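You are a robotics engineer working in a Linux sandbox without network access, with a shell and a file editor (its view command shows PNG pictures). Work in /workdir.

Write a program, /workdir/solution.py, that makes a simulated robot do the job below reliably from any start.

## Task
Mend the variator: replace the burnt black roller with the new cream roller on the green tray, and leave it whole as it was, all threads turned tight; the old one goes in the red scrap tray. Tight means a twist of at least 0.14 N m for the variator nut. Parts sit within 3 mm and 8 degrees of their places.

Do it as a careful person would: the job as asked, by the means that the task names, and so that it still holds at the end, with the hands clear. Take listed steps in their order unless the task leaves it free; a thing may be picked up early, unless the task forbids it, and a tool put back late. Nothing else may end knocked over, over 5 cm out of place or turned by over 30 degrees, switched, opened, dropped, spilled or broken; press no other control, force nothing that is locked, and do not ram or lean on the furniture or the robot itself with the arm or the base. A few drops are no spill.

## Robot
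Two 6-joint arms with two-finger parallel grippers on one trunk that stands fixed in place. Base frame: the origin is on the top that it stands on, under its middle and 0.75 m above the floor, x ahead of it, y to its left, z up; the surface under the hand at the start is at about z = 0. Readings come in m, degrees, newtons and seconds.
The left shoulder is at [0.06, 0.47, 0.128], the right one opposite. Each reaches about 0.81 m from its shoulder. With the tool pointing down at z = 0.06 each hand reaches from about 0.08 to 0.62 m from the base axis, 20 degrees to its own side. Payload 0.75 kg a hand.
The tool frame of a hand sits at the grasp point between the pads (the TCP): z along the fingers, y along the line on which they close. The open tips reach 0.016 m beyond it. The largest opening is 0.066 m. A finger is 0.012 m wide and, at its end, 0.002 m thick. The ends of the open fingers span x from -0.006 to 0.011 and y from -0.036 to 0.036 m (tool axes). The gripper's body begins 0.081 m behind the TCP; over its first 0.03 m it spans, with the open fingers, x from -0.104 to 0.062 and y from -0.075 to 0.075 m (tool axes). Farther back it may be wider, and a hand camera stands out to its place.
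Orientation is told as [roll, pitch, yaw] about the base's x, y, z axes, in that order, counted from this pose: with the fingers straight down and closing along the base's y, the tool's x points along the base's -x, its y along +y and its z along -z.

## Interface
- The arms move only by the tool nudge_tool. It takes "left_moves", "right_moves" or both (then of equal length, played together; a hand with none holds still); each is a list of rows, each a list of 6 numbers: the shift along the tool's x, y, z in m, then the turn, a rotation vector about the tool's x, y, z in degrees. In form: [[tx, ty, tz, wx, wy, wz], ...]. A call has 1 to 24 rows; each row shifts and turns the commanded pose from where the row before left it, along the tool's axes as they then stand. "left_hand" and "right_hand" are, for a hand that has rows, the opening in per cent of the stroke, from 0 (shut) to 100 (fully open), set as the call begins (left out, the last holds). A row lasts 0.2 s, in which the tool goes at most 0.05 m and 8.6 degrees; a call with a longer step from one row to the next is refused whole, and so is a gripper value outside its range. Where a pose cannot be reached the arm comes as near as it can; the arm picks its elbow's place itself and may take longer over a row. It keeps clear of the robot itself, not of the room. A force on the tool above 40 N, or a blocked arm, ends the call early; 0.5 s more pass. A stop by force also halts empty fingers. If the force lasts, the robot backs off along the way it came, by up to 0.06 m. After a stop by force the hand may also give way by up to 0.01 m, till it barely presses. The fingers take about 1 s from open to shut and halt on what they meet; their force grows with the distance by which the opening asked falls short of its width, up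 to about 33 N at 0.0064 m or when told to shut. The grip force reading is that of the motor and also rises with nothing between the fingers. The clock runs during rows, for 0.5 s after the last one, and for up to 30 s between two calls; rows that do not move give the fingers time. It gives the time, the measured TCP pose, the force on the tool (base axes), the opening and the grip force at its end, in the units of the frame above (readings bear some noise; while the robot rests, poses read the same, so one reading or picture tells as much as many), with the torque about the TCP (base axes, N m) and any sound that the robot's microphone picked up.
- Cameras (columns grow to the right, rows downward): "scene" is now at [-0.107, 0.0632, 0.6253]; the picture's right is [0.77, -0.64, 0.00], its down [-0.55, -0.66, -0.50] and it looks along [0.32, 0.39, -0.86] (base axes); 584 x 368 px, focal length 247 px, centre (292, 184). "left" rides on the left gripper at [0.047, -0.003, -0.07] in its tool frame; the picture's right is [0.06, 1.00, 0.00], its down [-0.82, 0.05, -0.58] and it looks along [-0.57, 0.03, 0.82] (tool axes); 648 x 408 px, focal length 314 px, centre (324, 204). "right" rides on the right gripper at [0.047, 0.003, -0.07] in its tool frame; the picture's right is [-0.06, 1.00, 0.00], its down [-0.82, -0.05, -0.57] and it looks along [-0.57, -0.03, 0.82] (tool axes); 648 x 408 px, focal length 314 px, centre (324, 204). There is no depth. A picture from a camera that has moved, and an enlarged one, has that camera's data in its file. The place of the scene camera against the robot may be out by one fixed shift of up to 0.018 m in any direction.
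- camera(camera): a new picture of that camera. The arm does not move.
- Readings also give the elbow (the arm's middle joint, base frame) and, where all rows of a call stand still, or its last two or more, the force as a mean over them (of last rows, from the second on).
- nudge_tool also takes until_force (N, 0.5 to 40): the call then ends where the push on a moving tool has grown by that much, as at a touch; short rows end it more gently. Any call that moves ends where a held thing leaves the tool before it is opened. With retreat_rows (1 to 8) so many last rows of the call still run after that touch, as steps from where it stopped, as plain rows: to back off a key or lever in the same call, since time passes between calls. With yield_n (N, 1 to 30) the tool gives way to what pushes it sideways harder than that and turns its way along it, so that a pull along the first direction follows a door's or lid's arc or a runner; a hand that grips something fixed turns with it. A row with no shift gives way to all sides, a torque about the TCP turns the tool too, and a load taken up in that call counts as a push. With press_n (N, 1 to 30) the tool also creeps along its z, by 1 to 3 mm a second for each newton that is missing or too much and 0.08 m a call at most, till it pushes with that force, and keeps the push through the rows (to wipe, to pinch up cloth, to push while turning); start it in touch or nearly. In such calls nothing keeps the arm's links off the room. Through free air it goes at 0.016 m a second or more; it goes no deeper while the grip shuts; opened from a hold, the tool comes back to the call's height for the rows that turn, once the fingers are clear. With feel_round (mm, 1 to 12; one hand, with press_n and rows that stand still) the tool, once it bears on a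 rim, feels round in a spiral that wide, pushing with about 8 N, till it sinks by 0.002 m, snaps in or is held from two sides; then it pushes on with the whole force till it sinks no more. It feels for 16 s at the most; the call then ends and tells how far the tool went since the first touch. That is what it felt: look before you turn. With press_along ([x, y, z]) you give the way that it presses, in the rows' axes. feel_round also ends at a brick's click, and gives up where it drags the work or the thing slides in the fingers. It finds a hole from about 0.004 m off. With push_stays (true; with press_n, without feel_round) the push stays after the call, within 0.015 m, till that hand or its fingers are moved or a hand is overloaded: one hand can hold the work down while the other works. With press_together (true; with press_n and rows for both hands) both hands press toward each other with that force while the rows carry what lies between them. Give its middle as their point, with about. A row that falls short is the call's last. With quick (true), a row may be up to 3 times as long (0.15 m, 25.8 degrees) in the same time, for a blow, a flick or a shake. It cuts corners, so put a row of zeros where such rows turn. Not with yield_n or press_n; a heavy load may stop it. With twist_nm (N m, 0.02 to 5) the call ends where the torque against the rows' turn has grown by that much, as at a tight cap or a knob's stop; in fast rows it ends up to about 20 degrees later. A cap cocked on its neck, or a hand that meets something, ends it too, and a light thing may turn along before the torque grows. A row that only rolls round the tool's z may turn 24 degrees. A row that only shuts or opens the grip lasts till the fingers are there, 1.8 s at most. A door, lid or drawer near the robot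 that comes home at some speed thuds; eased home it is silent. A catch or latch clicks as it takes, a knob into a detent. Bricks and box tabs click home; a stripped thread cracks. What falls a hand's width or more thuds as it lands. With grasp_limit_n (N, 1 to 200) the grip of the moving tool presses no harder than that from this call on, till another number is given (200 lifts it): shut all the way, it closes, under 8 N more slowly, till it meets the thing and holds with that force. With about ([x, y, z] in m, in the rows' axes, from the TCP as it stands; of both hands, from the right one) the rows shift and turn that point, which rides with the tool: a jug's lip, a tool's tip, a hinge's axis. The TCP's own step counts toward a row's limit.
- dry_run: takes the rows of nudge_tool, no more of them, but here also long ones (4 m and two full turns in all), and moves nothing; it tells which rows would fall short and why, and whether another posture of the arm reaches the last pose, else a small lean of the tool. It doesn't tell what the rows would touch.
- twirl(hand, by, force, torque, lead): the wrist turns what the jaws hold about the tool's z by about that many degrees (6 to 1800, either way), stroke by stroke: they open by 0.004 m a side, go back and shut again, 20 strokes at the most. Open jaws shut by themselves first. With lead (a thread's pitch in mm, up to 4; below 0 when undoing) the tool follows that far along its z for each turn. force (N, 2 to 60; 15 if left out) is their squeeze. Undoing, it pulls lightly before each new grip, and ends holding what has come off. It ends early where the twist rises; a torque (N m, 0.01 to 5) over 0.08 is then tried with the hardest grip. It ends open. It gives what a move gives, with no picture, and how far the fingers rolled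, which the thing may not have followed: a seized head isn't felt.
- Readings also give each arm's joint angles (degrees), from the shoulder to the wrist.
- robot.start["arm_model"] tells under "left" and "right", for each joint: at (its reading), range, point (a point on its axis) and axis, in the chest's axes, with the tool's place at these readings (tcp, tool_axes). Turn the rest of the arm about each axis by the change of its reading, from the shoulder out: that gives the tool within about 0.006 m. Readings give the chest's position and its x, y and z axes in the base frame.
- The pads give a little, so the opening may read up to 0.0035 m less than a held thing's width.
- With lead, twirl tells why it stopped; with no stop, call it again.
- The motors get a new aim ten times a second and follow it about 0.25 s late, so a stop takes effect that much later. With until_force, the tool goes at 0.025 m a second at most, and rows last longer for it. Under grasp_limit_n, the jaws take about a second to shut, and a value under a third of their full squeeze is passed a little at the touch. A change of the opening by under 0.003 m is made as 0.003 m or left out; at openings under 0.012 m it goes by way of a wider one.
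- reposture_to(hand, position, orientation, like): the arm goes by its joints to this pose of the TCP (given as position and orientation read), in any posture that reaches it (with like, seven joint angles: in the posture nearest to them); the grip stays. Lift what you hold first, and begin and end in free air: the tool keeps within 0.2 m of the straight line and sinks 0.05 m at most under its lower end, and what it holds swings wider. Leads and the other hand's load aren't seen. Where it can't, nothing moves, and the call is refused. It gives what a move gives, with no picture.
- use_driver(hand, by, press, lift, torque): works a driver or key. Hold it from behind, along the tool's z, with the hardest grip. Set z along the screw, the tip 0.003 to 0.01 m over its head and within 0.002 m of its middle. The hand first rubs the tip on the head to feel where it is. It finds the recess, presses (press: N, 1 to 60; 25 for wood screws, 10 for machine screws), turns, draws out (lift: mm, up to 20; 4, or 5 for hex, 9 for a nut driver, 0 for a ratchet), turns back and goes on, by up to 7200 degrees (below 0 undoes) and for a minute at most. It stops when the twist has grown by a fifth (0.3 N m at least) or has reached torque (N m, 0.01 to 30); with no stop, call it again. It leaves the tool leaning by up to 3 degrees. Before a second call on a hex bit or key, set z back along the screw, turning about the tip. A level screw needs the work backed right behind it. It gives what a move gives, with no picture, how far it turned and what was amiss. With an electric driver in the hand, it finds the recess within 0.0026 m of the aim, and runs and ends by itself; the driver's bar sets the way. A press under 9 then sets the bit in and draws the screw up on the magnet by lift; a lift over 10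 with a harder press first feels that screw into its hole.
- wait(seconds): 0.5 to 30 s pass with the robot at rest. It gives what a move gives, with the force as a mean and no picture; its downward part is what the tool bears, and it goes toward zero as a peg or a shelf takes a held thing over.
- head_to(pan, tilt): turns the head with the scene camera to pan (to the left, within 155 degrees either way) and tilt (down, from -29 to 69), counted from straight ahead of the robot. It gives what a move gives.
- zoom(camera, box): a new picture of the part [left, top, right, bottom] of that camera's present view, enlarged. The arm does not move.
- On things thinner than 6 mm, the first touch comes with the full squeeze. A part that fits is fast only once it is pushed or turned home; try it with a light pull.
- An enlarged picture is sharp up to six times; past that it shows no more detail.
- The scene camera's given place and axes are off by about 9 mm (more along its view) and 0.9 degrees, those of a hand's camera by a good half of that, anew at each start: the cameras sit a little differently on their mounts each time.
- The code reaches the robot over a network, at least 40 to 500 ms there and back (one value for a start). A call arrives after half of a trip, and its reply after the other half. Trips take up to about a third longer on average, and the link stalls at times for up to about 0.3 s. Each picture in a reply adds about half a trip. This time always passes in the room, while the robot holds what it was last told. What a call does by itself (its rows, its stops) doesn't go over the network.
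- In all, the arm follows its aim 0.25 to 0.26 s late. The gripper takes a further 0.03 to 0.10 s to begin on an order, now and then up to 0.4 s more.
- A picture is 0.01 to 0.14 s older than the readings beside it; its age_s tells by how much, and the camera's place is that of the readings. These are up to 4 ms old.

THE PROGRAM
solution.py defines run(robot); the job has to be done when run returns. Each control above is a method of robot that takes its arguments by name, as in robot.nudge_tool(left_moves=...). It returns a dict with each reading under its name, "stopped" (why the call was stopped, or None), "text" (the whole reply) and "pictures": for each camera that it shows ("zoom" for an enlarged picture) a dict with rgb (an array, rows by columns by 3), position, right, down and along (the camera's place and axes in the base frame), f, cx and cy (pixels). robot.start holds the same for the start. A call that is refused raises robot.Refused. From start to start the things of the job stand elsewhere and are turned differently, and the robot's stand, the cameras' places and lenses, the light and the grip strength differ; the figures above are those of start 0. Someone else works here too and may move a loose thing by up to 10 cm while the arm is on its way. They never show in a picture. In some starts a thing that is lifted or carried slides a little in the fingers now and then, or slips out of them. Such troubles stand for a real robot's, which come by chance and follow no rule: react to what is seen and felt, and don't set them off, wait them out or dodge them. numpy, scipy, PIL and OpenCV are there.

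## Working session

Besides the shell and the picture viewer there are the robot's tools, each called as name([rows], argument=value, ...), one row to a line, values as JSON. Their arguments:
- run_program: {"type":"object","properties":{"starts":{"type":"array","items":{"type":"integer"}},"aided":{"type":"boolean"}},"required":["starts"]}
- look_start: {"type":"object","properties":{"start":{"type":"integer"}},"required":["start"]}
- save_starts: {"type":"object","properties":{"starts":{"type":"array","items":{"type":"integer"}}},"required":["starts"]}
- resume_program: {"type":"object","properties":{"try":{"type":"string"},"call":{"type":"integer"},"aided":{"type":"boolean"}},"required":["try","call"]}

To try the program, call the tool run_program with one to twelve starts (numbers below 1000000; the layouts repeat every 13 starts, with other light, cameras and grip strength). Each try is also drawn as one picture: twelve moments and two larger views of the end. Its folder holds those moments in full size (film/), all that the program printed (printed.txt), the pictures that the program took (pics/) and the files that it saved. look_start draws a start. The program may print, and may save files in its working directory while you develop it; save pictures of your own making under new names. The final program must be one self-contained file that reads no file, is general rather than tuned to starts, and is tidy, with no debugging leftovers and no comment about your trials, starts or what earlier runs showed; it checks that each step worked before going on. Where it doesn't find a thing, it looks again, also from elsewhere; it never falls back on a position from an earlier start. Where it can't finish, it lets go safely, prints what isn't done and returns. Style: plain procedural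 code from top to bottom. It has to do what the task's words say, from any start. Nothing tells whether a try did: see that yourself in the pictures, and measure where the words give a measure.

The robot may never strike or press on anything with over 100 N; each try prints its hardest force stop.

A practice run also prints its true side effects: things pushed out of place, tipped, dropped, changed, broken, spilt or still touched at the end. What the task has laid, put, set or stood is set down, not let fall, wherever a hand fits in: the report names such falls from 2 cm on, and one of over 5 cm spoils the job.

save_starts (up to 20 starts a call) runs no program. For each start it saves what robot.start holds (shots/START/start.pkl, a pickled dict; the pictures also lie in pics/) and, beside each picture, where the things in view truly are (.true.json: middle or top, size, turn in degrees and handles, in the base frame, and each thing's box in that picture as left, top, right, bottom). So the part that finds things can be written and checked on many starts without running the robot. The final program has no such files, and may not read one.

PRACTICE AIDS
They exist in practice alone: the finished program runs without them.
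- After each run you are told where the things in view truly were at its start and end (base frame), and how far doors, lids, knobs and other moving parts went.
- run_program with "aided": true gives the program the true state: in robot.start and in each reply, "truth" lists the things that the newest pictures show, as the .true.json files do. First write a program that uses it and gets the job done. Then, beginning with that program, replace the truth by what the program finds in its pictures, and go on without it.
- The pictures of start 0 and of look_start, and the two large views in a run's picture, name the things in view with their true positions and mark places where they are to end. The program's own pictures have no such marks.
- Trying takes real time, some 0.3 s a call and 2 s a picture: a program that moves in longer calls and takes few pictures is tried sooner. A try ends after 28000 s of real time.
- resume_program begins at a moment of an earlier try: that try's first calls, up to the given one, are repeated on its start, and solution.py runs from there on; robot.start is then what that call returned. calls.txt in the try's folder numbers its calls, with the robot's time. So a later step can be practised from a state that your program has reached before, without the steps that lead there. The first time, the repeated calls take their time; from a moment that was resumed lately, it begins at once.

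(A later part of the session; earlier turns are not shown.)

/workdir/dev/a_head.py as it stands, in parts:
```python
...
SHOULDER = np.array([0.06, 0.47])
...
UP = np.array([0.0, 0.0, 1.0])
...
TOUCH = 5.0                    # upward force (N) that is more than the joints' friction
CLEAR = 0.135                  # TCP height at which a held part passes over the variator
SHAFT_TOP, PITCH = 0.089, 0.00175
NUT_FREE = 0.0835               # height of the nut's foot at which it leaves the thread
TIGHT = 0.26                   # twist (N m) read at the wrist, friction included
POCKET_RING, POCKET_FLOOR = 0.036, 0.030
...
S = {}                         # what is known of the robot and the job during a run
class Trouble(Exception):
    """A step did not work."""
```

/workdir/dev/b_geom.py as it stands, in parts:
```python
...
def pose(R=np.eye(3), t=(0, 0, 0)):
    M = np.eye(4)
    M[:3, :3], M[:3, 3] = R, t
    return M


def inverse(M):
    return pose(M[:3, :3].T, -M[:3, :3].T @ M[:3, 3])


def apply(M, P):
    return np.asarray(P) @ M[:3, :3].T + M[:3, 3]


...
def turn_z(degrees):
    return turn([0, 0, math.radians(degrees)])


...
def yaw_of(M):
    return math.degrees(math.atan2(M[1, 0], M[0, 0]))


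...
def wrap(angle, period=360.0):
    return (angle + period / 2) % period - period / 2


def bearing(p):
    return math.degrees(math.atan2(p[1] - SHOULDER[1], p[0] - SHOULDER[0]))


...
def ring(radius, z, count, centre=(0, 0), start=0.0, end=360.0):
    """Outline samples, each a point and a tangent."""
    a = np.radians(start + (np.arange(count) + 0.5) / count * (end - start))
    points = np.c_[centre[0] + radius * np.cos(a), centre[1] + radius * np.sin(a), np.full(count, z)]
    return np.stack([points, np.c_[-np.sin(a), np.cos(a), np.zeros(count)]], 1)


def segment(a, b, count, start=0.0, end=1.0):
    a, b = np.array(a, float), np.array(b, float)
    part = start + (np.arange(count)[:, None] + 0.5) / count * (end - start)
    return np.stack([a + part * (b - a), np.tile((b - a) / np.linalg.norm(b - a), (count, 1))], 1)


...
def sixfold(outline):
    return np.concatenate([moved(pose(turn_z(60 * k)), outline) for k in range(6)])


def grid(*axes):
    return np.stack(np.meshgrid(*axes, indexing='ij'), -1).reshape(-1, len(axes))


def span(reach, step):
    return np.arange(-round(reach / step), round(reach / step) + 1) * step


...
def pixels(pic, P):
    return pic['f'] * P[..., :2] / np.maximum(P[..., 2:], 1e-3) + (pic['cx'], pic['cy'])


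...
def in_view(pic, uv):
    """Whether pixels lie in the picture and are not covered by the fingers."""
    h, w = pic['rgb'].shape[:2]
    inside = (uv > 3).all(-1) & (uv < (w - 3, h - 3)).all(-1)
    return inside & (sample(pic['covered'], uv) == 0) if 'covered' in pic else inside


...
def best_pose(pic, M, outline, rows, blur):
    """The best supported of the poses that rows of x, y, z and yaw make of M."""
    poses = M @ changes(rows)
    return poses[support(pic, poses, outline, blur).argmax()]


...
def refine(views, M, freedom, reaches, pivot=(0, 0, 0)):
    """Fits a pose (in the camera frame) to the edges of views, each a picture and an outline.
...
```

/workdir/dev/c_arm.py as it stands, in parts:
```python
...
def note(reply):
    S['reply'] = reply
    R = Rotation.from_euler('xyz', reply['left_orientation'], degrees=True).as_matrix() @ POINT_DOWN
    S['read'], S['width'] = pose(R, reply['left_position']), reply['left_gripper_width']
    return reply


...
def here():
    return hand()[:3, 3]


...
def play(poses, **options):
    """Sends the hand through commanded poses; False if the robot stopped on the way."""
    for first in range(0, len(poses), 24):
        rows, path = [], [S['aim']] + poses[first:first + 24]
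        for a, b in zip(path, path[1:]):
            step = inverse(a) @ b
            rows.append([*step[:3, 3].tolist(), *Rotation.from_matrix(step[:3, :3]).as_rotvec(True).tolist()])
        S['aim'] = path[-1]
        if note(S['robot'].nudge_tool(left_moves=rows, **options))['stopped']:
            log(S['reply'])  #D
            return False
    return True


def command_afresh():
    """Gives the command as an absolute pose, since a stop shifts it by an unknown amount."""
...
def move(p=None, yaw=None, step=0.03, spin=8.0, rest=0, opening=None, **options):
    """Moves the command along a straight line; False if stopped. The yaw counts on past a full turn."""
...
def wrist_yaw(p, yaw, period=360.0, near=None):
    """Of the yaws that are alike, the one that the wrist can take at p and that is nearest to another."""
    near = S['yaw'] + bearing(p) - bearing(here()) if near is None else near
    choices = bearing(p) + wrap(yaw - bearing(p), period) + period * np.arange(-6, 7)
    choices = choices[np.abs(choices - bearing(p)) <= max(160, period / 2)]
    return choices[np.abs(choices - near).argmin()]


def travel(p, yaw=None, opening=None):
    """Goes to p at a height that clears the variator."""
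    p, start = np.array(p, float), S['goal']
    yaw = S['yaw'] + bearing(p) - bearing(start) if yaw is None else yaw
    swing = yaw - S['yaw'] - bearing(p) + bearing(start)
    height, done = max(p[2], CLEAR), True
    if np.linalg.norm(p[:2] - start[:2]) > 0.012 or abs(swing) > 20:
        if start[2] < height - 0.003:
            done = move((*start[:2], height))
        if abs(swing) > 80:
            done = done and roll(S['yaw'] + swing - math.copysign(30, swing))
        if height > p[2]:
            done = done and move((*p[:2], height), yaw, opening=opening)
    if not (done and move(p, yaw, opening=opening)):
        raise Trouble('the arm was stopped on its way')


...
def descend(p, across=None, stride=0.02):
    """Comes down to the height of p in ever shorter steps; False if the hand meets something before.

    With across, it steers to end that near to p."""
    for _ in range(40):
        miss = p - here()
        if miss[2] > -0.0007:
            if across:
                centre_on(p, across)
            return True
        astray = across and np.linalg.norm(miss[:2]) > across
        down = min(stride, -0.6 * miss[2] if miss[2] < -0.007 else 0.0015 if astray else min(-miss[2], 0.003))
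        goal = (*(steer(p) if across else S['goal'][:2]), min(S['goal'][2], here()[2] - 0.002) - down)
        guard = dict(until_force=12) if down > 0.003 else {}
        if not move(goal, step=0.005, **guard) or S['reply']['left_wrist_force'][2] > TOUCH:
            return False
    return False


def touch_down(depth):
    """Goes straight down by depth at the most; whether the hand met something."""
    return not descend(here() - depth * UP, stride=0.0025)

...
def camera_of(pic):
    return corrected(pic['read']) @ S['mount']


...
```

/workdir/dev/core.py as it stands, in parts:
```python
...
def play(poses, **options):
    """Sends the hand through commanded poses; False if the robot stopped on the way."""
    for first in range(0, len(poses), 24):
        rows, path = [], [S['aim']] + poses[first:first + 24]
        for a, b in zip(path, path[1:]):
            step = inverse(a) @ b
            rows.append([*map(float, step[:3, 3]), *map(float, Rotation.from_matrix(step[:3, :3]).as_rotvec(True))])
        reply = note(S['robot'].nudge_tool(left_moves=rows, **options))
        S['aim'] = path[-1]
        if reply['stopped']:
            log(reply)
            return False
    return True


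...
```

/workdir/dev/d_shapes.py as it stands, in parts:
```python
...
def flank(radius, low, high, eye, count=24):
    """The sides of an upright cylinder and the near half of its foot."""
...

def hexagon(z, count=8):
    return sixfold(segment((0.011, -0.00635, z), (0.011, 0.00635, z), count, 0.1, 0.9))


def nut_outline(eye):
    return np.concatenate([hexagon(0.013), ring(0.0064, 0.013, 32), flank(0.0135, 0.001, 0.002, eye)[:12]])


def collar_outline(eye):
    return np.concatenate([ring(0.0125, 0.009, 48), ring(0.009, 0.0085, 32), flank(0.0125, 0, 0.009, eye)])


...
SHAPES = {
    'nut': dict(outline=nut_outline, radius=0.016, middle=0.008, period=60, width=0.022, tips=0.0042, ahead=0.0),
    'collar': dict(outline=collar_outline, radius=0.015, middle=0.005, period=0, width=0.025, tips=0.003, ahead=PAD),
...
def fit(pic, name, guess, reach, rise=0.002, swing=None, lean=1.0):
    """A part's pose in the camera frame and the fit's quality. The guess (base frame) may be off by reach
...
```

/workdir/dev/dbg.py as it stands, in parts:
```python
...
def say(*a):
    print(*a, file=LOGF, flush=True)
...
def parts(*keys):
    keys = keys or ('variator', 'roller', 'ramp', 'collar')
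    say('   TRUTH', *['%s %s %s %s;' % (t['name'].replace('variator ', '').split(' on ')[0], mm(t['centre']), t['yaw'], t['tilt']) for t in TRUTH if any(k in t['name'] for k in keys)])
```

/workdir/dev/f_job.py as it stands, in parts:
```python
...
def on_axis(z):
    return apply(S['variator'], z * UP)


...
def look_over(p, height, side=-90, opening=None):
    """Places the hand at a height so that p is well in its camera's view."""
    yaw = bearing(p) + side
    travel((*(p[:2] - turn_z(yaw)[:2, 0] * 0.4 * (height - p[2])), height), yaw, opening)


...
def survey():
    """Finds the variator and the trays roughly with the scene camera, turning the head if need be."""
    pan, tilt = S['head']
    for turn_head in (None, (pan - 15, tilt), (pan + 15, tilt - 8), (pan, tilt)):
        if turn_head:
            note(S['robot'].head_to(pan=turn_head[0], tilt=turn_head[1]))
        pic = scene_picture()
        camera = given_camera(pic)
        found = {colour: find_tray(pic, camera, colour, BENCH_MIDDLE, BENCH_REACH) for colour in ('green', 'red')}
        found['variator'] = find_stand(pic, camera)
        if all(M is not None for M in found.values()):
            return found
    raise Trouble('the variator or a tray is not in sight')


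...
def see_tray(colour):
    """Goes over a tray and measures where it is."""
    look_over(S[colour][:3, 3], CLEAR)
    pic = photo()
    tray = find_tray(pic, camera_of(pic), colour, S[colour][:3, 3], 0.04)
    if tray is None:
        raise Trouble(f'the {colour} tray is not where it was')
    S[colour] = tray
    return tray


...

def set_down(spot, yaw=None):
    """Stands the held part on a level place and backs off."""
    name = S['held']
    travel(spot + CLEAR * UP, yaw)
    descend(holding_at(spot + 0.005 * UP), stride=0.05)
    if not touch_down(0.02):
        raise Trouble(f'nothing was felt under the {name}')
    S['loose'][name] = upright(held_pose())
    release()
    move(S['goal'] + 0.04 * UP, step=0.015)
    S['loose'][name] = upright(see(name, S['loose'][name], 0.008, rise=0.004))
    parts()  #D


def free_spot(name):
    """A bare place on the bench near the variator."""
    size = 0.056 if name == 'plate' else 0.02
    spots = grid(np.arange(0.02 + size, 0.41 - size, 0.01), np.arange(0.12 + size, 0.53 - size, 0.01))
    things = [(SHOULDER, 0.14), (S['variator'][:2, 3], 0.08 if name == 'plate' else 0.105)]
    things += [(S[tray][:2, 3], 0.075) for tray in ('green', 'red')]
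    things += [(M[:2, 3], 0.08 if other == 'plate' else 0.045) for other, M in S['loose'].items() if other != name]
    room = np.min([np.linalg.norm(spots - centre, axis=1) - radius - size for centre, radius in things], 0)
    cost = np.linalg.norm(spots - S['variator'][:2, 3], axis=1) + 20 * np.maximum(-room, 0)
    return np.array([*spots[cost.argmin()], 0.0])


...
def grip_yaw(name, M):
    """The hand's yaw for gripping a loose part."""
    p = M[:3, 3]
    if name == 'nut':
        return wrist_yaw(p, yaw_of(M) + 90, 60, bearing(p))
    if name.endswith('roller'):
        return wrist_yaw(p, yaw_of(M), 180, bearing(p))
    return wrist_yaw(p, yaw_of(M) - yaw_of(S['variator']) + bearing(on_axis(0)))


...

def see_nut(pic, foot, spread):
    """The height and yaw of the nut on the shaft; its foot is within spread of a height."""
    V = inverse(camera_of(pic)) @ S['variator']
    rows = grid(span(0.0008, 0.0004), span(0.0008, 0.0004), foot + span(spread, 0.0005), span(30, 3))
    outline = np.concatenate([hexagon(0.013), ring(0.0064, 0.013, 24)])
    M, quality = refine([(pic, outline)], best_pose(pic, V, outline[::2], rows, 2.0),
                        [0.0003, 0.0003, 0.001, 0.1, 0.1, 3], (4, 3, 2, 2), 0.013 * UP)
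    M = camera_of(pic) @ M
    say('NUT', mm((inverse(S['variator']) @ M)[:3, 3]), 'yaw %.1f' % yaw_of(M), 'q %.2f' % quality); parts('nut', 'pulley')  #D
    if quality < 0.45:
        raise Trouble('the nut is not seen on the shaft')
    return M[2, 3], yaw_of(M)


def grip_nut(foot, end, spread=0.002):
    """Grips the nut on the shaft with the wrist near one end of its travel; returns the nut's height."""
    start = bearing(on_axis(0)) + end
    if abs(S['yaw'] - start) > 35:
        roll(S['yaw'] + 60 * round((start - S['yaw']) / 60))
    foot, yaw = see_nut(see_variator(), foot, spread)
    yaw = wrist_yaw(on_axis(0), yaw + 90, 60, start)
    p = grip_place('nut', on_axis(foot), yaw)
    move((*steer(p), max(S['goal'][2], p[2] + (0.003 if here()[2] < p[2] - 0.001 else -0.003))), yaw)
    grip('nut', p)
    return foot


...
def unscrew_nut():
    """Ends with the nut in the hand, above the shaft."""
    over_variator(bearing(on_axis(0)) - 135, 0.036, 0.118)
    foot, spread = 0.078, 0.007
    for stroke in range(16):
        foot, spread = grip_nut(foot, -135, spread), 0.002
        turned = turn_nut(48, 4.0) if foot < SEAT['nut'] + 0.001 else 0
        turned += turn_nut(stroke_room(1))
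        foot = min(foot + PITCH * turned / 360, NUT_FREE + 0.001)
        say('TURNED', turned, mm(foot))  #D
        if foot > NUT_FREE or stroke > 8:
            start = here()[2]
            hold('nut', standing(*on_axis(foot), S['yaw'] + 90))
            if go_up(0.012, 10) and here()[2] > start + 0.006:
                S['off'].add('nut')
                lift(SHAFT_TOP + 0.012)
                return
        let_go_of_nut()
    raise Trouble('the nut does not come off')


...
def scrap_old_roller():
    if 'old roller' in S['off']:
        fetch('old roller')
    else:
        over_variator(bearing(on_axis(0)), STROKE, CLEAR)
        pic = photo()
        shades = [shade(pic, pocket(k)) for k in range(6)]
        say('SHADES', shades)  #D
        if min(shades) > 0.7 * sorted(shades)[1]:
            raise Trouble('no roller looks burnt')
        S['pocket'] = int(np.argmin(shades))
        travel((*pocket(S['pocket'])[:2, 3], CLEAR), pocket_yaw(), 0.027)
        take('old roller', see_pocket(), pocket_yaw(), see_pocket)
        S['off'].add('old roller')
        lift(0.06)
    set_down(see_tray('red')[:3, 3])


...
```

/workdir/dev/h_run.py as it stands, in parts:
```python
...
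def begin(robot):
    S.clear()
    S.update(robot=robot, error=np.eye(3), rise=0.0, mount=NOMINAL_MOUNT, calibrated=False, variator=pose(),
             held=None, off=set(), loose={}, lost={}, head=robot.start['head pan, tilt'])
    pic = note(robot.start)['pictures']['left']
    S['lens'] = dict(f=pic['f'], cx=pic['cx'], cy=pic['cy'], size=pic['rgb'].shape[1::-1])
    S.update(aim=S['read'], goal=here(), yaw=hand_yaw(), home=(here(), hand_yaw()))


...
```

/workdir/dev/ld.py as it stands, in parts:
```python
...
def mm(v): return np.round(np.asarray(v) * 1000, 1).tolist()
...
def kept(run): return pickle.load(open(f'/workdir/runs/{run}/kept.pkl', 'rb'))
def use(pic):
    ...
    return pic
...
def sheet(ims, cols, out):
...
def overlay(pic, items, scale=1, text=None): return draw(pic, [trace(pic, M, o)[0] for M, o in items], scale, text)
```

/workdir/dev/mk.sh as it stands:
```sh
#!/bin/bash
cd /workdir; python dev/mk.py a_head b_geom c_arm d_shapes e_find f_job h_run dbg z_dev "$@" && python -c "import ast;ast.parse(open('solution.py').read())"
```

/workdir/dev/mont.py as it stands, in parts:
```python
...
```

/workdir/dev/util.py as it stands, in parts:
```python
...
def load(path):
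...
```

```bash
cd /workdir; head -3 runs/018_start2/log.txt; grep -v '^  #' runs/018_start2/log.txt | sed 's/clock[^R]*//' | cut -c1-135 | tail -n +4; python dev/mont.py pics/m.png 3 0.8 runs/018_start2/pics/*zoom*.png
```

```text
-30 0.015 0 left hand would fall short: row 15, 16, 17, 18, 19, 20 (row 15: the arm would meet the robot's body; short by 0.004 m and 0.0 degrees; no clear posture reaches the last pose from here)
-30 0.015 45 left hand would fall short: row 12, 13, 14, 15, 16, 17, 18, 19, 20 (row 12: the arm would meet the robot's body; short by 0.012 m and 0.0 degrees; no clear posture reaches the last pose from here)
-30 0.015 90 left hand would fall short: row 11, 12, 13, 14, 15, 16, 17, 18, 19, 20 (row 11: the arm would meet the robot's body; short by 0.005 m and 0.0 degrees; no clear posture reaches the last pose from here)
-30 0.015 135 left hand would fall short: row 11, 12, 13, 14, 15, 16, 17, 18, 19, 20 (row 11: the arm would meet the robot's body; shor
-30 0.015 160 left hand would fall short: row 13, 14, 15, 16, 17, 18, 19, 20 (row 13: the arm would meet the robot's body; short by 0.0
-30 0.015 -45 left hand would fall short: row 11, 12, 13, 14, 15, 16, 17, 18, 19, 20 (row 11: the arm would meet the robot's body; shor
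-30 0.015 -90 left hand would fall short: row 11, 12, 13, 14, 15, 16, 17, 18, 19, 20 (row 11: the arm would meet the robot's body; shor
-30 0.015 -135 left hand would fall short: row 12, 13, 14, 15, 16, 17, 18, 19, 20 (row 12: the arm would meet the robot's body; short b
-30 0.055 0 left hand would fall short: row 16, 17, 18, 19, 20 (row 16: the arm would meet the robot's body; short by 0.005 m and 0.0 d
-30 0.055 45 left hand would fall short: row 13, 14, 15, 16, 17, 18, 19, 20 (row 13: the arm would meet the robot's body; short by 0.00
-30 0.055 90 left hand would fall short: row 12, 13, 14, 15, 16, 17, 18, 19, 20 (row 12: the arm would meet the robot's body; short by 
-30 0.055 135 left hand would fall short: row 13, 14, 15, 16, 17, 18, 19, 20 (row 13: the arm would meet the robot's body; short by 0.0
-30 0.055 160 left hand would fall short: row 15, 16, 17, 18, 19, 20 (row 15: the arm would meet the robot's body; short by 0.012 m and
-30 0.055 -45 left hand would fall short: row 13, 14, 15, 16, 17, 18, 19, 20 (row 13: the arm would meet the robot's body; short by 0.0
-30 0.055 -90 left hand would fall short: row 12, 13, 14, 15, 16, 17, 18, 19, 20 (row 12: the arm would meet the robot's body; short by
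-30 0.055 -135 left hand would fall short: row 13, 14, 15, 16, 17, 18, 19, 20 (row 13: the arm would meet the robot's body; short by 0.
-90 0.015 0 left hand would fall short: row 13, 14, 15, 16, 17, 18, 19, 20 (row 13: the arm would meet the robot's body; short by 0.013
-90 0.015 45 left hand would fall short: row 13, 14, 15, 16, 17, 18, 19, 20 (row 13: the arm would meet the robot's body; short by 0.00
-90 0.015 90 left hand would fall short: row 10, 11, 12, 13, 14, 15, 16, 17, 18, 19, 20 (row 10: the arm would meet the robot's body; s
-90 0.015 135 left hand would fall short: row 11, 12, 13, 14, 15, 16, 17, 18, 19, 20 (row 11: the arm would meet the robot's body; shor
-90 0.015 160 left hand would fall short: row 13, 14, 15, 16, 17, 18, 19, 20 (row 13: the arm would meet the robot's body; short by 0.0
-90 0.015 -45 left hand would fall short: row 11, 12, 13, 14, 15, 16, 17, 18, 19, 20 (row 11: the arm would meet the robot's body; shor
-90 0.015 -90 left hand would fall short: row 10, 11, 12, 13, 14, 15, 16, 17, 18, 19, 20 (row 10: the arm would meet the robot's body; 
-90 0.015 -135 left hand would fall short: row 13, 14, 15, 16, 17, 18, 19, 20 (row 13: the arm would meet the robot's body; short by 0.
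-90 0.055 0 left hand would fall short: row 16, 17, 18, 19, 20 (row 16: the arm would meet the robot's body; short by 0.008 m and 0.0 d
-90 0.055 45 left hand would fall short: row 14, 15, 16, 17, 18, 19, 20 (row 14: the arm would meet the robot's body; short by 0.009 m 
-90 0.055 90 left hand would fall short: row 12, 13, 14, 15, 16, 17, 18, 19, 20 (row 12: the arm would meet the robot's body; short by 
-90 0.055 135 left hand would fall short: row 12, 13, 14, 15, 16, 17, 18, 19, 20 (row 12: the arm would meet the robot's body; short by
-90 0.055 160 left hand would fall short: row 14, 15, 16, 17, 18, 19, 20 (row 14: the arm would meet the robot's body; short by 0.005 m
-90 0.055 -45 left hand would fall short: row 12, 13, 14, 15, 16, 17, 18, 19, 20 (row 12: the arm would meet the robot's body; short by
-90 0.055 -90 left hand would fall short: row 12, 13, 14, 15, 16, 17, 18, 19, 20 (row 12: the arm would meet the robot's body; short by
-90 0.055 -135 left hand would fall short: row 14, 15, 16, 17, 18, 19, 20 (row 14: the arm would meet the robot's body; short by 0.009 
mast 0.0 0 left hand would fall short: row 9, 10, 11, 12, 13, 14, 15, 16, 17, 18, 19, 20 (row 9: the arm would meet the robot's body; s
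mast 0.0 90 left hand would fall short: row 10, 11, 12, 13, 14, 15, 16, 17, 18, 19, 20 (row 10: the arm would meet the robot's body; sh
mast 0.0 -90 left hand would fall short: row 10, 11, 12, 13, 14, 15, 16, 17, 18, 19, 20 (row 10: the arm would meet the robot's body; s
mast 0.06 0 left hand would fall short: row 12, 13, 14, 15, 16, 17, 18, 19, 20 (row 12: the arm would meet the robot's body; short by 0
mast 0.06 90 left hand would fall short: row 11, 12, 13, 14, 15, 16, 17, 18, 19, 20 (row 11: the arm would meet the robot's body; short
mast 0.06 -90 left hand would fall short: row 11, 12, 13, 14, 15, 16, 17, 18, 19, 20 (row 11: the arm would meet the robot's body; shor
mast 0.12 0 every row is in reach
mast 0.12 90 every row is in reach
mast 0.12 -90 left hand would fall short: row 15, 16, 17, 18, 19, 20 (row 15: the arm would meet the robot's body; short by 0.008 m and
far left hand would fall short: row 12, 13, 14, 15, 16, 17, 18, 19, 20 (row 12: joint 2 at its end (1 is at the shoulder); short by 0.0
```

View /workdir/pics/m.png

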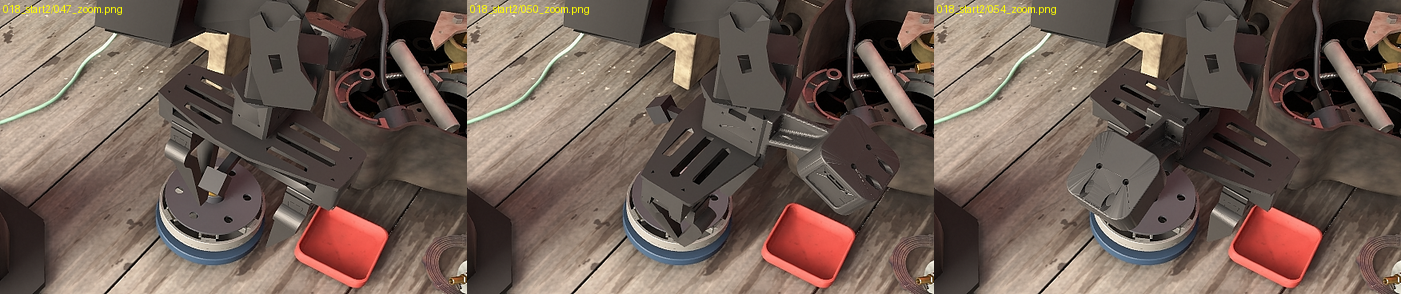

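```bash
cd /workdir/dev; cat > t11.py <<'EOF'
exec(open('ld.py').read())
def on_line(M, top, V):
    """scale that puts the part's top point onto V's axis"""
    P=apply(M,top*UP); a=V[:3,3]; d=V[:3,2]
    t=np.linalg.lstsq(np.c_[P,-d],a,rcond=None)[0]
    return t[0], t[1]-top
ims=[]
for run in ('017_start1','017_start8','014_start0'):
    K=kept(run); F=pickle.load(open(f'../runs/{run}/fits.pkl','rb')); Mk=pickle.load(open(f'../runs/{run}/marks.pkl','rb'))
    for f in F:
        p=K[f['pic']]; use(p); V=f['M']; C=camera_of(p)
        if f['name']=='closed' and Mk['take off the collar'][0]<p['call']<Mk['take off the ramp plate'][0]:
            M,q=fit(p,'collar',C@V@pose(t=0.064*UP),0.003,0.003)
            print(run,'collar',mm((inverse(V)@M)[:3,3]),'%.2f'%q,np.round(on_line(M,0.009,V),4))
            G=V@pose(t=0.064*UP); u,v=pixels(p,apply(G,0.005*UP)).astype(int)
            last=overlay(p,[(G,collar_outline(inverse(G)[:3,3]))],2)[max(0,2*v-200):2*v+200,2*u-200:2*u+200]
        if f['name']=='open' and p['f']>380:
            out=[]
            for k in range(6):
                G=V@pose(turn_z(60*k))@pose(t=(POCKET_RING,0,POCKET_FLOOR))
                uv=pixels(p,apply(G,0.01*UP))
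                if not in_view(p,uv[None,None])[0,0]: continue
                M,q=fit(p,'roller',C@G,0.002,0.003,3)
                out.append('%s %.2f'%(mm((inverse(G)@M)[:3,3]),q))
            if p['call']<Mk['put the burnt roller in the scrap tray'][0]+12: print(run,'rollers',*out)
    ims.append(last)
sheet(ims,3,'../pics/m.png')
EOF
python t11.py
```

```text
017_start1 collar [0.4, 0.1, 62.6] 0.81 [0.9917 0.0637]
017_start1 collar [0.1, 0.1, 63.5] 0.77 [0.9995 0.0636]
017_start1 rollers [0.0, -0.3, -1.0] 0.74 [0.4, -0.9, -2.2] 0.66 [-0.5, -0.5, -1.1] 0.66 [0.0, -0.0, 5.7] 0.78 [-0.6, 0.5, -0.0] 0.56 [-0.8, -0.2, 0.9] 0.66
017_start1 rollers [-0.7, -1.0, 2.2] 0.61 [3.2, -0.3, 2.2] 0.59 [-0.7, -0.5, -0.1] 0.59 [-1.0, -0.2, -0.8] 0.69 [-0.7, 0.8, -0.4] 0.64
017_start1 rollers [0.5, 3.0, -0.4] 0.50 [-1.1, -0.0, -0.8] 0.76
017_start8 collar [0.1, -0.1, 63.4] 0.58 [0.999  0.0636]
017_start8 collar [0.2, -0.2, 63.1] 0.61 [0.9959 0.0635]
017_start8 rollers [1.2, -1.5, -3.2] 0.59 [-0.6, 0.1, 0.4] 0.56 [-0.6, 0.3, 1.5] 0.73 [-0.9, 0.2, 1.5] 0.52 [0.9, 2.1, -3.6] 0.69 [-2.0, -0.1, 2.6] 0.62
017_start8 rollers [-0.8, 0.6, 0.4] 0.53 [-0.7, 0.4, 0.8] 0.58 [-1.2, 0.8, -1.5] 0.84 [-0.6, 0.1, 0.7] 0.58
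017_start8 rollers [-0.6, -3.0, 3.1] 0.38 [-1.2, 0.8, -1.0] 0.84
014_start0 collar [0.4, -0.1, 62.9] 0.75 [0.9913 0.064 ]
014_start0 collar [0.4, -0.1, 63.0] 0.71 [0.9912 0.0638]
014_start0 rollers [2.5, 0.5, -4.9] 0.62 [0.1, -0.8, -1.8] 0.58 [-0.7, -0.2, -0.1] 0.65 [-0.8, -0.3, 2.2] 0.58 [-0.2, 1.3, -2.1] 0.62 [1.1, 0.7, -2.8] 0.71
014_start0 rollers [2.4, 0.3, 3.0] 0.59 [1.8, -2.0, -3.9] 0.57 [-0.7, 0.2, 0.4] 0.62 [-1.0, 0.6, -0.9] 0.86 [-0.6, 0.3, 0.3] 0.57
014_start0 rollers [1.0, -1.6, 0.5] 0.40 [-0.8, 0.6, -0.1] 0.84
```

View /workdir/pics/m.png

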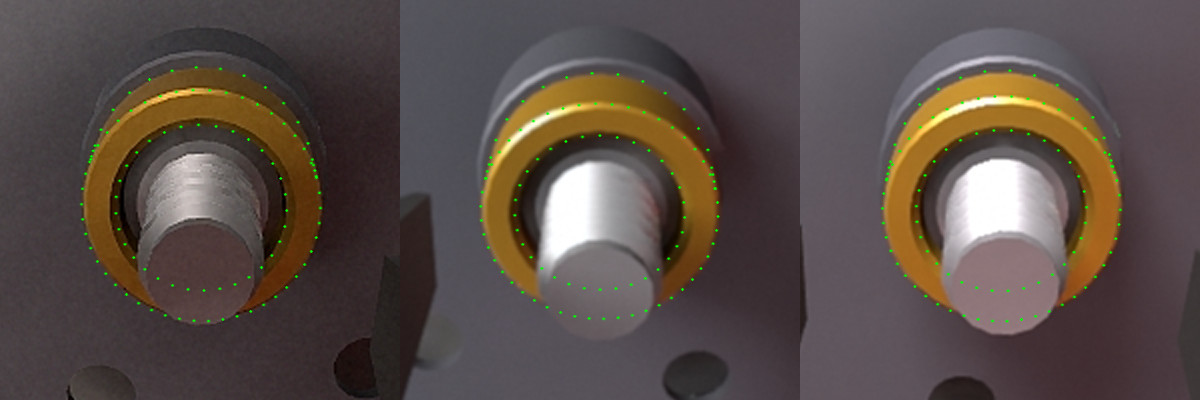

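```bash
cd /workdir/dev; python - <<'EOF'
def sub(f, *pairs):
    s=open(f).read()
    for a,b in zip(pairs[::2],pairs[1::2]):
        assert a in s, (f,a)
        s=s.replace(a,b)
    open(f,'w').write(s)
open('sub.py','w').write('''def sub(f, *pairs):
    s=open(f).read()
    for a,b in zip(pairs[::2],pairs[1::2]):
        assert s.count(a) == 1, (f, s.count(a), a)
        s=s.replace(a,b)
    open(f,'w').write(s)
def cut(f, start, end, new):
    s=open(f).read(); a=s.index(start); b=s.index(end, a) if end else len(s)
    open(f,'w').write(s[:a]+new+s[b:])
''')
sub('d_shapes.py',
"[ring(0.0125, 0.009, 48), ring(0.009, 0.0085, 32), flank(0.0125, 0, 0.009, eye)]","[ring(0.0124, 0.0084, 48), ring(0.0093, 0.009, 32), flank(0.0124, 0.0005, 0.0084, eye)]",
'''def hexagon(z, count=8):
    return sixfold(segment((0.011, -0.00635, z), (0.011, 0.00635, z), count, 0.1, 0.9))
''','''def nut_top():
    """The hexagon and the bore, at the size that they appear to have in this run's pictures."""
    size = np.median(S['nut sizes'])
    flat = segment((0.011 * size, -0.00635, 0.013), (0.011 * size, 0.00635, 0.013), 8, 0.1, 0.9)
    return np.concatenate([sixfold(flat), ring(0.0064 * size, 0.013, 24)])
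''',
"[hexagon(0.013), ring(0.0064, 0.013, 32), flank(0.0135, 0.001, 0.002, eye)[:12]]","[nut_top(), flank(0.0135, 0.001, 0.002, eye)[:12]]",
"tips=0.0042","tips=0.0056")
sub('h_run.py',"held=None, off=set(),","held=None, off=set(),","    pic = note(robot.start)","    S['nut sizes'] = [0.987]\n    pic = note(robot.start)")
sub('a_head.py',"BENCH_MIDDLE,","BACK = 0.42                    # x beyond which tall clutter stands on the bench\nBENCH_MIDDLE,")
sub('c_arm.py',
"""        if note(S['robot'].nudge_tool(left_moves=rows, **options))['stopped']:
""","""        reply = note(S['robot'].nudge_tool(left_moves=rows, **options))
        if reply['stopped'] or 'out of reach' in reply['text']:
""",
"""        if not move(goal, step=0.005, **guard) or S['reply']['left_wrist_force'][2] > TOUCH:
            return False
    return False
""","""        if not move(goal, step=0.005, **guard) or S['reply']['left_wrist_force'][2] > TOUCH:
            return False
        if S['goal'][2] < here()[2] - 0.025:
            break
    S['goal'] = here()
    command_afresh()
    raise Trouble('the hand does not get down there')
""",
'''def travel(p,''','''def roomy_yaw(p):
    """The yaw at p that keeps the gripper's bulky side off the arm's foot and the clutter at the back."""
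    return bearing(p) + (0 if p[0] < BACK - 0.11 else np.clip(wrap(180 - bearing(p)), -160, 160))


def travel(p,''')
exec(open('sub.py').read())
cut('f_job.py','def see_nut(','def grip_nut(','''def see_nut(pic, foot, spread):
    """The height and yaw of the nut on the shaft; its foot is within spread of a height."""
    V, outline = inverse(camera_of(pic)) @ S['variator'], nut_top()
    rows = grid(span(0.0008, 0.0004), span(0.0008, 0.0004), foot + span(spread, 0.0005), span(30, 3))
    M, quality = refine([(pic, outline)], best_pose(pic, V, outline[::2], rows, 2.0),
                        [0.002, 0.002, 0.003, 0.1, 0.1, 3], (4, 3, 2, 2), 0.013 * UP)
    # The line of sight to the nut's top meets the shaft's axis at the true height.
    (farther, top), aside = np.linalg.lstsq(np.c_[apply(M, 0.013 * UP), -V[:3, 2]], V[:3, 3], rcond=None)[:2]
    say('NUT', mm((inverse(V) @ M)[:3, 3]), mm(top - 0.013), 'size %.3f' % (farther * np.median(S['nut sizes'])), 'aside', mm(aside ** 0.5), 'yaw %.1f' % yaw_of(camera_of(pic) @ M), 'q %.2f' % quality); parts('nut', 'pulley')  #D
    if quality < 0.5 or aside > 0.0015 ** 2 or abs(farther - 1) > 0.04:
        raise Trouble('the nut is not seen on the shaft')
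    S['nut sizes'].append(farther * np.median(S['nut sizes']))
    return top - 0.013, yaw_of(camera_of(pic) @ M)


''')
sub('f_job.py',
"    look_over(S[colour][:3, 3], CLEAR)\n","    travel(S[colour][:3, 3] + CLEAR * UP, roomy_yaw(S[colour][:3, 3]))\n",
"""    travel(spot + CLEAR * UP, yaw)
""","""    travel(spot + CLEAR * UP, roomy_yaw(spot))
""","def set_down(spot, yaw=None):","def set_down(spot):",
"np.arange(0.02 + size, 0.41 - size, 0.01), np.arange(0.12 + size, 0.53 - size, 0.01))","np.arange(0.02 + size, BACK - 0.11, 0.01), np.arange(0.12 + size, 0.53 - size, 0.01))",
"things = [(SHOULDER, 0.14), ","things = [(SHOULDER, 0.195 - size), ",
"yaw_of(M) + 90, 60, bearing(p))","yaw_of(M) + 90, 60, roomy_yaw(p))",
"yaw_of(M), 180, bearing(p))","yaw_of(M), 180, roomy_yaw(p))",
"    return wrist_yaw(p, yaw_of(M) - yaw_of(S['variator']) + bearing(on_axis(0)))","    return roomy_yaw(p)",
"    set_down(see_tray('red')[:3, 3])","    set_down(see_tray('red')[:3, 3] - (0.008, 0, 0))",
"NUT_FREE + 0.001)","NUT_FREE + 0.0012)")
sub('a_head.py',"NUT_FREE = 0.0835 ","NUT_FREE = 0.0842 ")
EOF
./mk.sh
```

```text
(no output)
```

run_program(starts=[1,8,3,7], aided=true)

```text
start 1: the program ran to its end; ended at 375 s after 323 calls; force stops 0; side effects: none; picture: runs/019_start1/film.png
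truly, at the start (base frame, m): variator pulley on its stand middle [0.305, 0.31, 0.045], turned -86.0 degrees; cream roller middle [0.207, 0.102, 0.014], turned 156.0 degrees; ramp plate middle [0.305, 0.31, 0.057], turned -86.0 degrees; variator nut middle [0.305, 0.31, 0.08], turned -86.0 degrees; scrap top [0.359, 0.154, 0.004], turned -173.0 degrees; clutch pressure plate middle [0.49, -0.328, 0.017], turned -80.0 degrees; cardboard scrap middle [0.53, -0.541, 0.001], turned -90.0 degrees; blue flat screwdriver middle [0.545, -0.361, 0.009], turned 93.0 degrees; worn brake shoe middle [0.475, -0.31, 0.013], turned 38.0 degrees; emery stick middle [0.394, -0.27, 0.003], turned 8.0 degrees; gear lever middle [0.629, -0.365, 0.026], turned -88.0 degrees; primary gear middle [0.666, -0.446, 0.059], turned -12.0 degrees; starter motor middle [0.661, -0.363, 0.036], turned -117.0 degrees; clutch plate middle [0.618, -0.29, 0.039], turned -72.0 degrees; float bowl middle [0.425, -0.187, 0.018], turned -120.0 degrees; finned cylinder middle [0.688, -0.445, 0.022], turned 105.0 degrees
truly, at the end (base frame, m): variator pulley on its stand middle [0.305, 0.31, 0.045], turned -86.0 degrees; cream roller middle [0.302, 0.346, 0.04], turned 94.0 degrees; cream roller middle [0.273, 0.326, 0.04], turned 154.0 degrees; ramp plate middle [0.305, 0.31, 0.057], turned -87.0 degrees; spacer collar middle [0.309, 0.35, 0.057], turned -158.0 degrees; variator nut middle [0.252, 0.194, 0.007], turned -28.0 degrees; burnt black roller middle [0.359, 0.148, 0.014], turned -2.0 degrees; scrap top [0.359, 0.154, 0.004], turned -173.0 degrees; green tray middle [0.207, 0.104, 0.006], turned -116.0 degrees; red scrap tray middle [0.359, 0.154, 0.009], turned -173.0 degrees; clutch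 pressure plate middle [0.49, -0.328, 0.017], turned -80.0 degrees; cardboard scrap middle [0.53, -0.541, 0.001], turned -90.0 degrees; blue flat screwdriver middle [0.545, -0.361, 0.009], turned 93.0 degrees; worn brake shoe middle [0.475, -0.31, 0.013], turned 38.0 degrees; emery stick middle [0.394, -0.27, 0.003], turned 8.0 degrees; gear lever middle [0.629, -0.365, 0.026], turned -88.0 degrees
truly, parts that move: choke lever turns from 0 (shut) to 45 (open) degrees: -0 at the start, -0 to -0 on the way, -0 at the end; fuel tap lever turns from 0 (shut) to 90 (open) degrees: 0 at the start, 0 to 0 on the way, 0 at the end
Could not put on the collar: the collar does not go down to its seat
Could not put on the collar: the collar is not where it was
Could not put on the collar: the collar is not where it was
GAVE UP

start 8: the program ran to its end; ended at 657 s after 440 calls; force stops 0; side effects: none; picture: runs/019_start8/film.png
truly, at the start (base frame, m): variator pulley on its stand middle [0.138, 0.31, 0.045], turned -72.0 degrees; cream roller middle [0.19, 0.104, 0.014], turned 167.0 degrees; ramp plate middle [0.138, 0.31, 0.057], turned -72.0 degrees; variator nut middle [0.138, 0.31, 0.08], turned -72.0 degrees; scrap top [0.334, 0.153, 0.004], turned -82.0 degrees; clutch pressure plate middle [0.49, -0.328, 0.017], turned -80.0 degrees; green wire middle [0.461, 0.581, 0.078]; cardboard scrap middle [0.53, -0.541, 0.001], turned -90.0 degrees; blue flat screwdriver middle [0.545, -0.361, 0.009], turned 93.0 degrees; worn brake shoe middle [0.475, -0.31, 0.013], turned 38.0 degrees; emery stick middle [0.394, -0.27, 0.003], turned 8.0 degrees; gear lever middle [0.629, -0.365, 0.026], turned -88.0 degrees; primary gear middle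 [0.666, -0.446, 0.059], turned -12.0 degrees; starter motor middle [0.661, -0.363, 0.036], turned -117.0 degrees; clutch plate middle [0.618, -0.29, 0.039], turned -72.0 degrees; float bowl middle [0.425, -0.187, 0.018], turned -120.0 degrees
truly, at the end (base frame, m): variator pulley on its stand middle [0.138, 0.31, 0.045], turned -72.0 degrees; cream roller middle [0.114, 0.284, 0.04], turned -132.0 degrees; ramp plate middle [0.138, 0.31, 0.057], turned -72.0 degrees; spacer collar middle [0.138, 0.311, 0.069], turned -73.0 degrees; variator nut middle [0.138, 0.31, 0.08], turned -175.0 degrees; burnt black roller middle [0.33, 0.154, 0.014], turned -2.0 degrees; scrap top [0.334, 0.153, 0.004], turned -82.0 degrees; clutch pressure plate middle [0.49, -0.328, 0.017], turned -80.0 degrees; green wire middle [0.461, 0.581, 0.078]; cardboard scrap middle [0.53, -0.541, 0.001], turned -90.0 degrees; blue flat screwdriver middle [0.545, -0.361, 0.009], turned 93.0 degrees; worn brake shoe middle [0.475, -0.31, 0.013], turned 38.0 degrees; emery stick middle [0.394, -0.27, 0.003], turned 8.0 degrees; gear lever middle [0.629, -0.365, 0.026], turned -88.0 degrees; primary gear middle [0.666, -0.446, 0.059], turned -12.0 degrees; starter motor middle [0.661, -0.363, 0.036], turned -117.0 degrees
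truly, parts that move: choke lever turns from 0 (shut) to 45 (open) degrees: -0 at the start, -0 to -0 on the way, -0 at the end; fuel tap lever turns from 0 (shut) to 90 (open) degrees: 0 at the start, 0 to 0 on the way, 0 at the end
Could not put the burnt roller in the scrap tray: the fingers did not close on the old roller
Could not put the burnt roller in the scrap tray: the variator is not where it was
DONE

start 3: the program ran to its end; ended at 463 s after 323 calls; force stops 0; side effects: va collar is still touched; picture: runs/019_start3/film.png
truly, at the start (base frame, m): variator pulley on its stand middle [0.159, 0.274, 0.045], turned -101.0 degrees; cream roller middle [0.204, 0.113, 0.014], turned -159.0 degrees; ramp plate middle [0.159, 0.274, 0.057], turned -101.0 degrees; variator nut middle [0.159, 0.274, 0.08], turned -101.0 degrees; scrap top [0.337, 0.14, 0.004], turned -101.0 degrees; clutch pressure plate middle [0.49, -0.328, 0.017], turned -80.0 degrees; cardboard scrap middle [0.53, -0.541, 0.001], turned -90.0 degrees; blue flat screwdriver middle [0.545, -0.361, 0.009], turned 93.0 degrees; worn brake shoe middle [0.475, -0.31, 0.013], turned 38.0 degrees; emery stick middle [0.394, -0.27, 0.003], turned 8.0 degrees; gear lever middle [0.629, -0.365, 0.026], turned -88.0 degrees; primary gear middle [0.666, -0.446, 0.059], turned -12.0 degrees; starter motor middle [0.661, -0.363, 0.036], turned -117.0 degrees; clutch plate middle [0.618, -0.29, 0.039], turned -72.0 degrees; float bowl middle [0.425, -0.187, 0.018], turned -120.0 degrees; finned cylinder middle [0.688, -0.445, 0.022], turned 105.0 degrees
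truly, at the end (base frame, m): variator pulley on its stand middle [0.159, 0.274, 0.045], turned -101.0 degrees; ramp plate middle [0.159, 0.274, 0.057], turned -101.0 degrees; spacer collar middle [0.132, 0.379, 0.01], turned -69.0 degrees; variator nut middle [0.283, 0.305, 0.007], turned -5.0 degrees; burnt black roller middle [0.336, 0.136, 0.014], turned 3.0 degrees; scrap top [0.337, 0.14, 0.004], turned -101.0 degrees; green tray middle [0.204, 0.113, 0.006], turned -71.0 degrees; clutch pressure plate middle [0.49, -0.328, 0.017], turned -80.0 degrees; cardboard scrap middle [0.53, -0.541, 0.001], turned -90.0 degrees; blue flat screwdriver middle [0.545, -0.361, 0.009], turned 93.0 degrees; worn brake shoe middle [0.475, -0.31, 0.013], turned 38.0 degrees; red scrap tray middle [0.337, 0.14, 0.009], turned -101.0 degrees; emery stick middle [0.394, -0.27, 0.003], turned 8.0 degrees; gear lever middle [0.629, -0.365, 0.026], turned -88.0 degrees; primary gear middle [0.666, -0.446, 0.059], turned -12.0 degrees; fuel tap middle [0.274, -0.063, 0.013], turned -96.0 degrees
truly, parts that move: fuel tap lever turns from 0 (shut) to 90 (open) degrees: 0 at the start, 0 to 0 on the way, 0 at the end; choke lever turns from 0 (shut) to 45 (open) degrees: -0 at the start, -0 to -0 on the way, -0 at the end
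Could not put on the collar: the collar does not go down to its seat
Could not put on the collar: the collar is not where it was
Could not put on the collar: the collar is not where it was
GAVE UP

start 7: the program ran to its end; ended at 183 s after 130 calls; force stops 0; side effects: none; picture: runs/019_start7/film.png
truly, at the start (base frame, m): variator pulley on its stand middle [0.3, 0.346, 0.045], turned -86.0 degrees; cream roller middle [0.225, 0.081, 0.014], turned -166.0 degrees; ramp plate middle [0.3, 0.346, 0.057], turned -86.0 degrees; spacer collar middle [0.3, 0.346, 0.069], turned -86.0 degrees; variator nut middle [0.3, 0.346, 0.08], turned -86.0 degrees; scrap top [0.363, 0.151, 0.004], turned -88.0 degrees; clutch pressure plate middle [0.49, -0.328, 0.017], turned -80.0 degrees; cardboard scrap middle [0.53, -0.541, 0.001], turned -90.0 degrees; blue flat screwdriver middle [0.545, -0.361, 0.009], turned 93.0 degrees; worn brake shoe middle [0.475, -0.31, 0.013], turned 38.0 degrees; emery stick middle [0.394, -0.27, 0.003], turned 8.0 degrees; gear lever middle [0.629, -0.365, 0.026], turned -88.0 degrees; green wire middle [0.461, 0.581, 0.078]; primary gear middle [0.666, -0.446, 0.059], turned -12.0 degrees; starter motor middle [0.661, -0.363, 0.036], turned -117.0 degrees; clutch plate middle [0.618, -0.29, 0.039], turned -72.0 degrees
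truly, at the end (base frame, m): variator pulley on its stand middle [0.3, 0.346, 0.045], turned -86.0 degrees; cream roller middle [0.33, 0.366, 0.04], turned 34.0 degrees; cream roller middle [0.297, 0.382, 0.04], turned 94.0 degrees; cream roller middle [0.225, 0.081, 0.014], turned -166.0 degrees; ramp plate middle [0.3, 0.346, 0.057], turned -86.0 degrees; spacer collar middle [0.296, 0.467, 0.005], turned -57.0 degrees; variator nut middle [0.224, 0.256, 0.007], turned -23.0 degrees; scrap top [0.363, 0.151, 0.004], turned -88.0 degrees; green wire middle [0.461, 0.581, 0.078]; clutch pressure plate middle [0.49, -0.328, 0.017], turned -80.0 degrees; cardboard scrap middle [0.53, -0.541, 0.001], turned -90.0 degrees; blue flat screwdriver middle [0.545, -0.361, 0.009], turned 93.0 degrees; worn brake shoe middle [0.475, -0.31, 0.013], turned 38.0 degrees; emery stick middle [0.394, -0.27, 0.003], turned 8.0 degrees; gear lever middle [0.629, -0.365, 0.026], turned -88.0 degrees; primary gear middle [0.666, -0.446, 0.059], turned -12.0 degrees
Could not take off the collar: the collar slipped out of the fingers
GAVE UP
```

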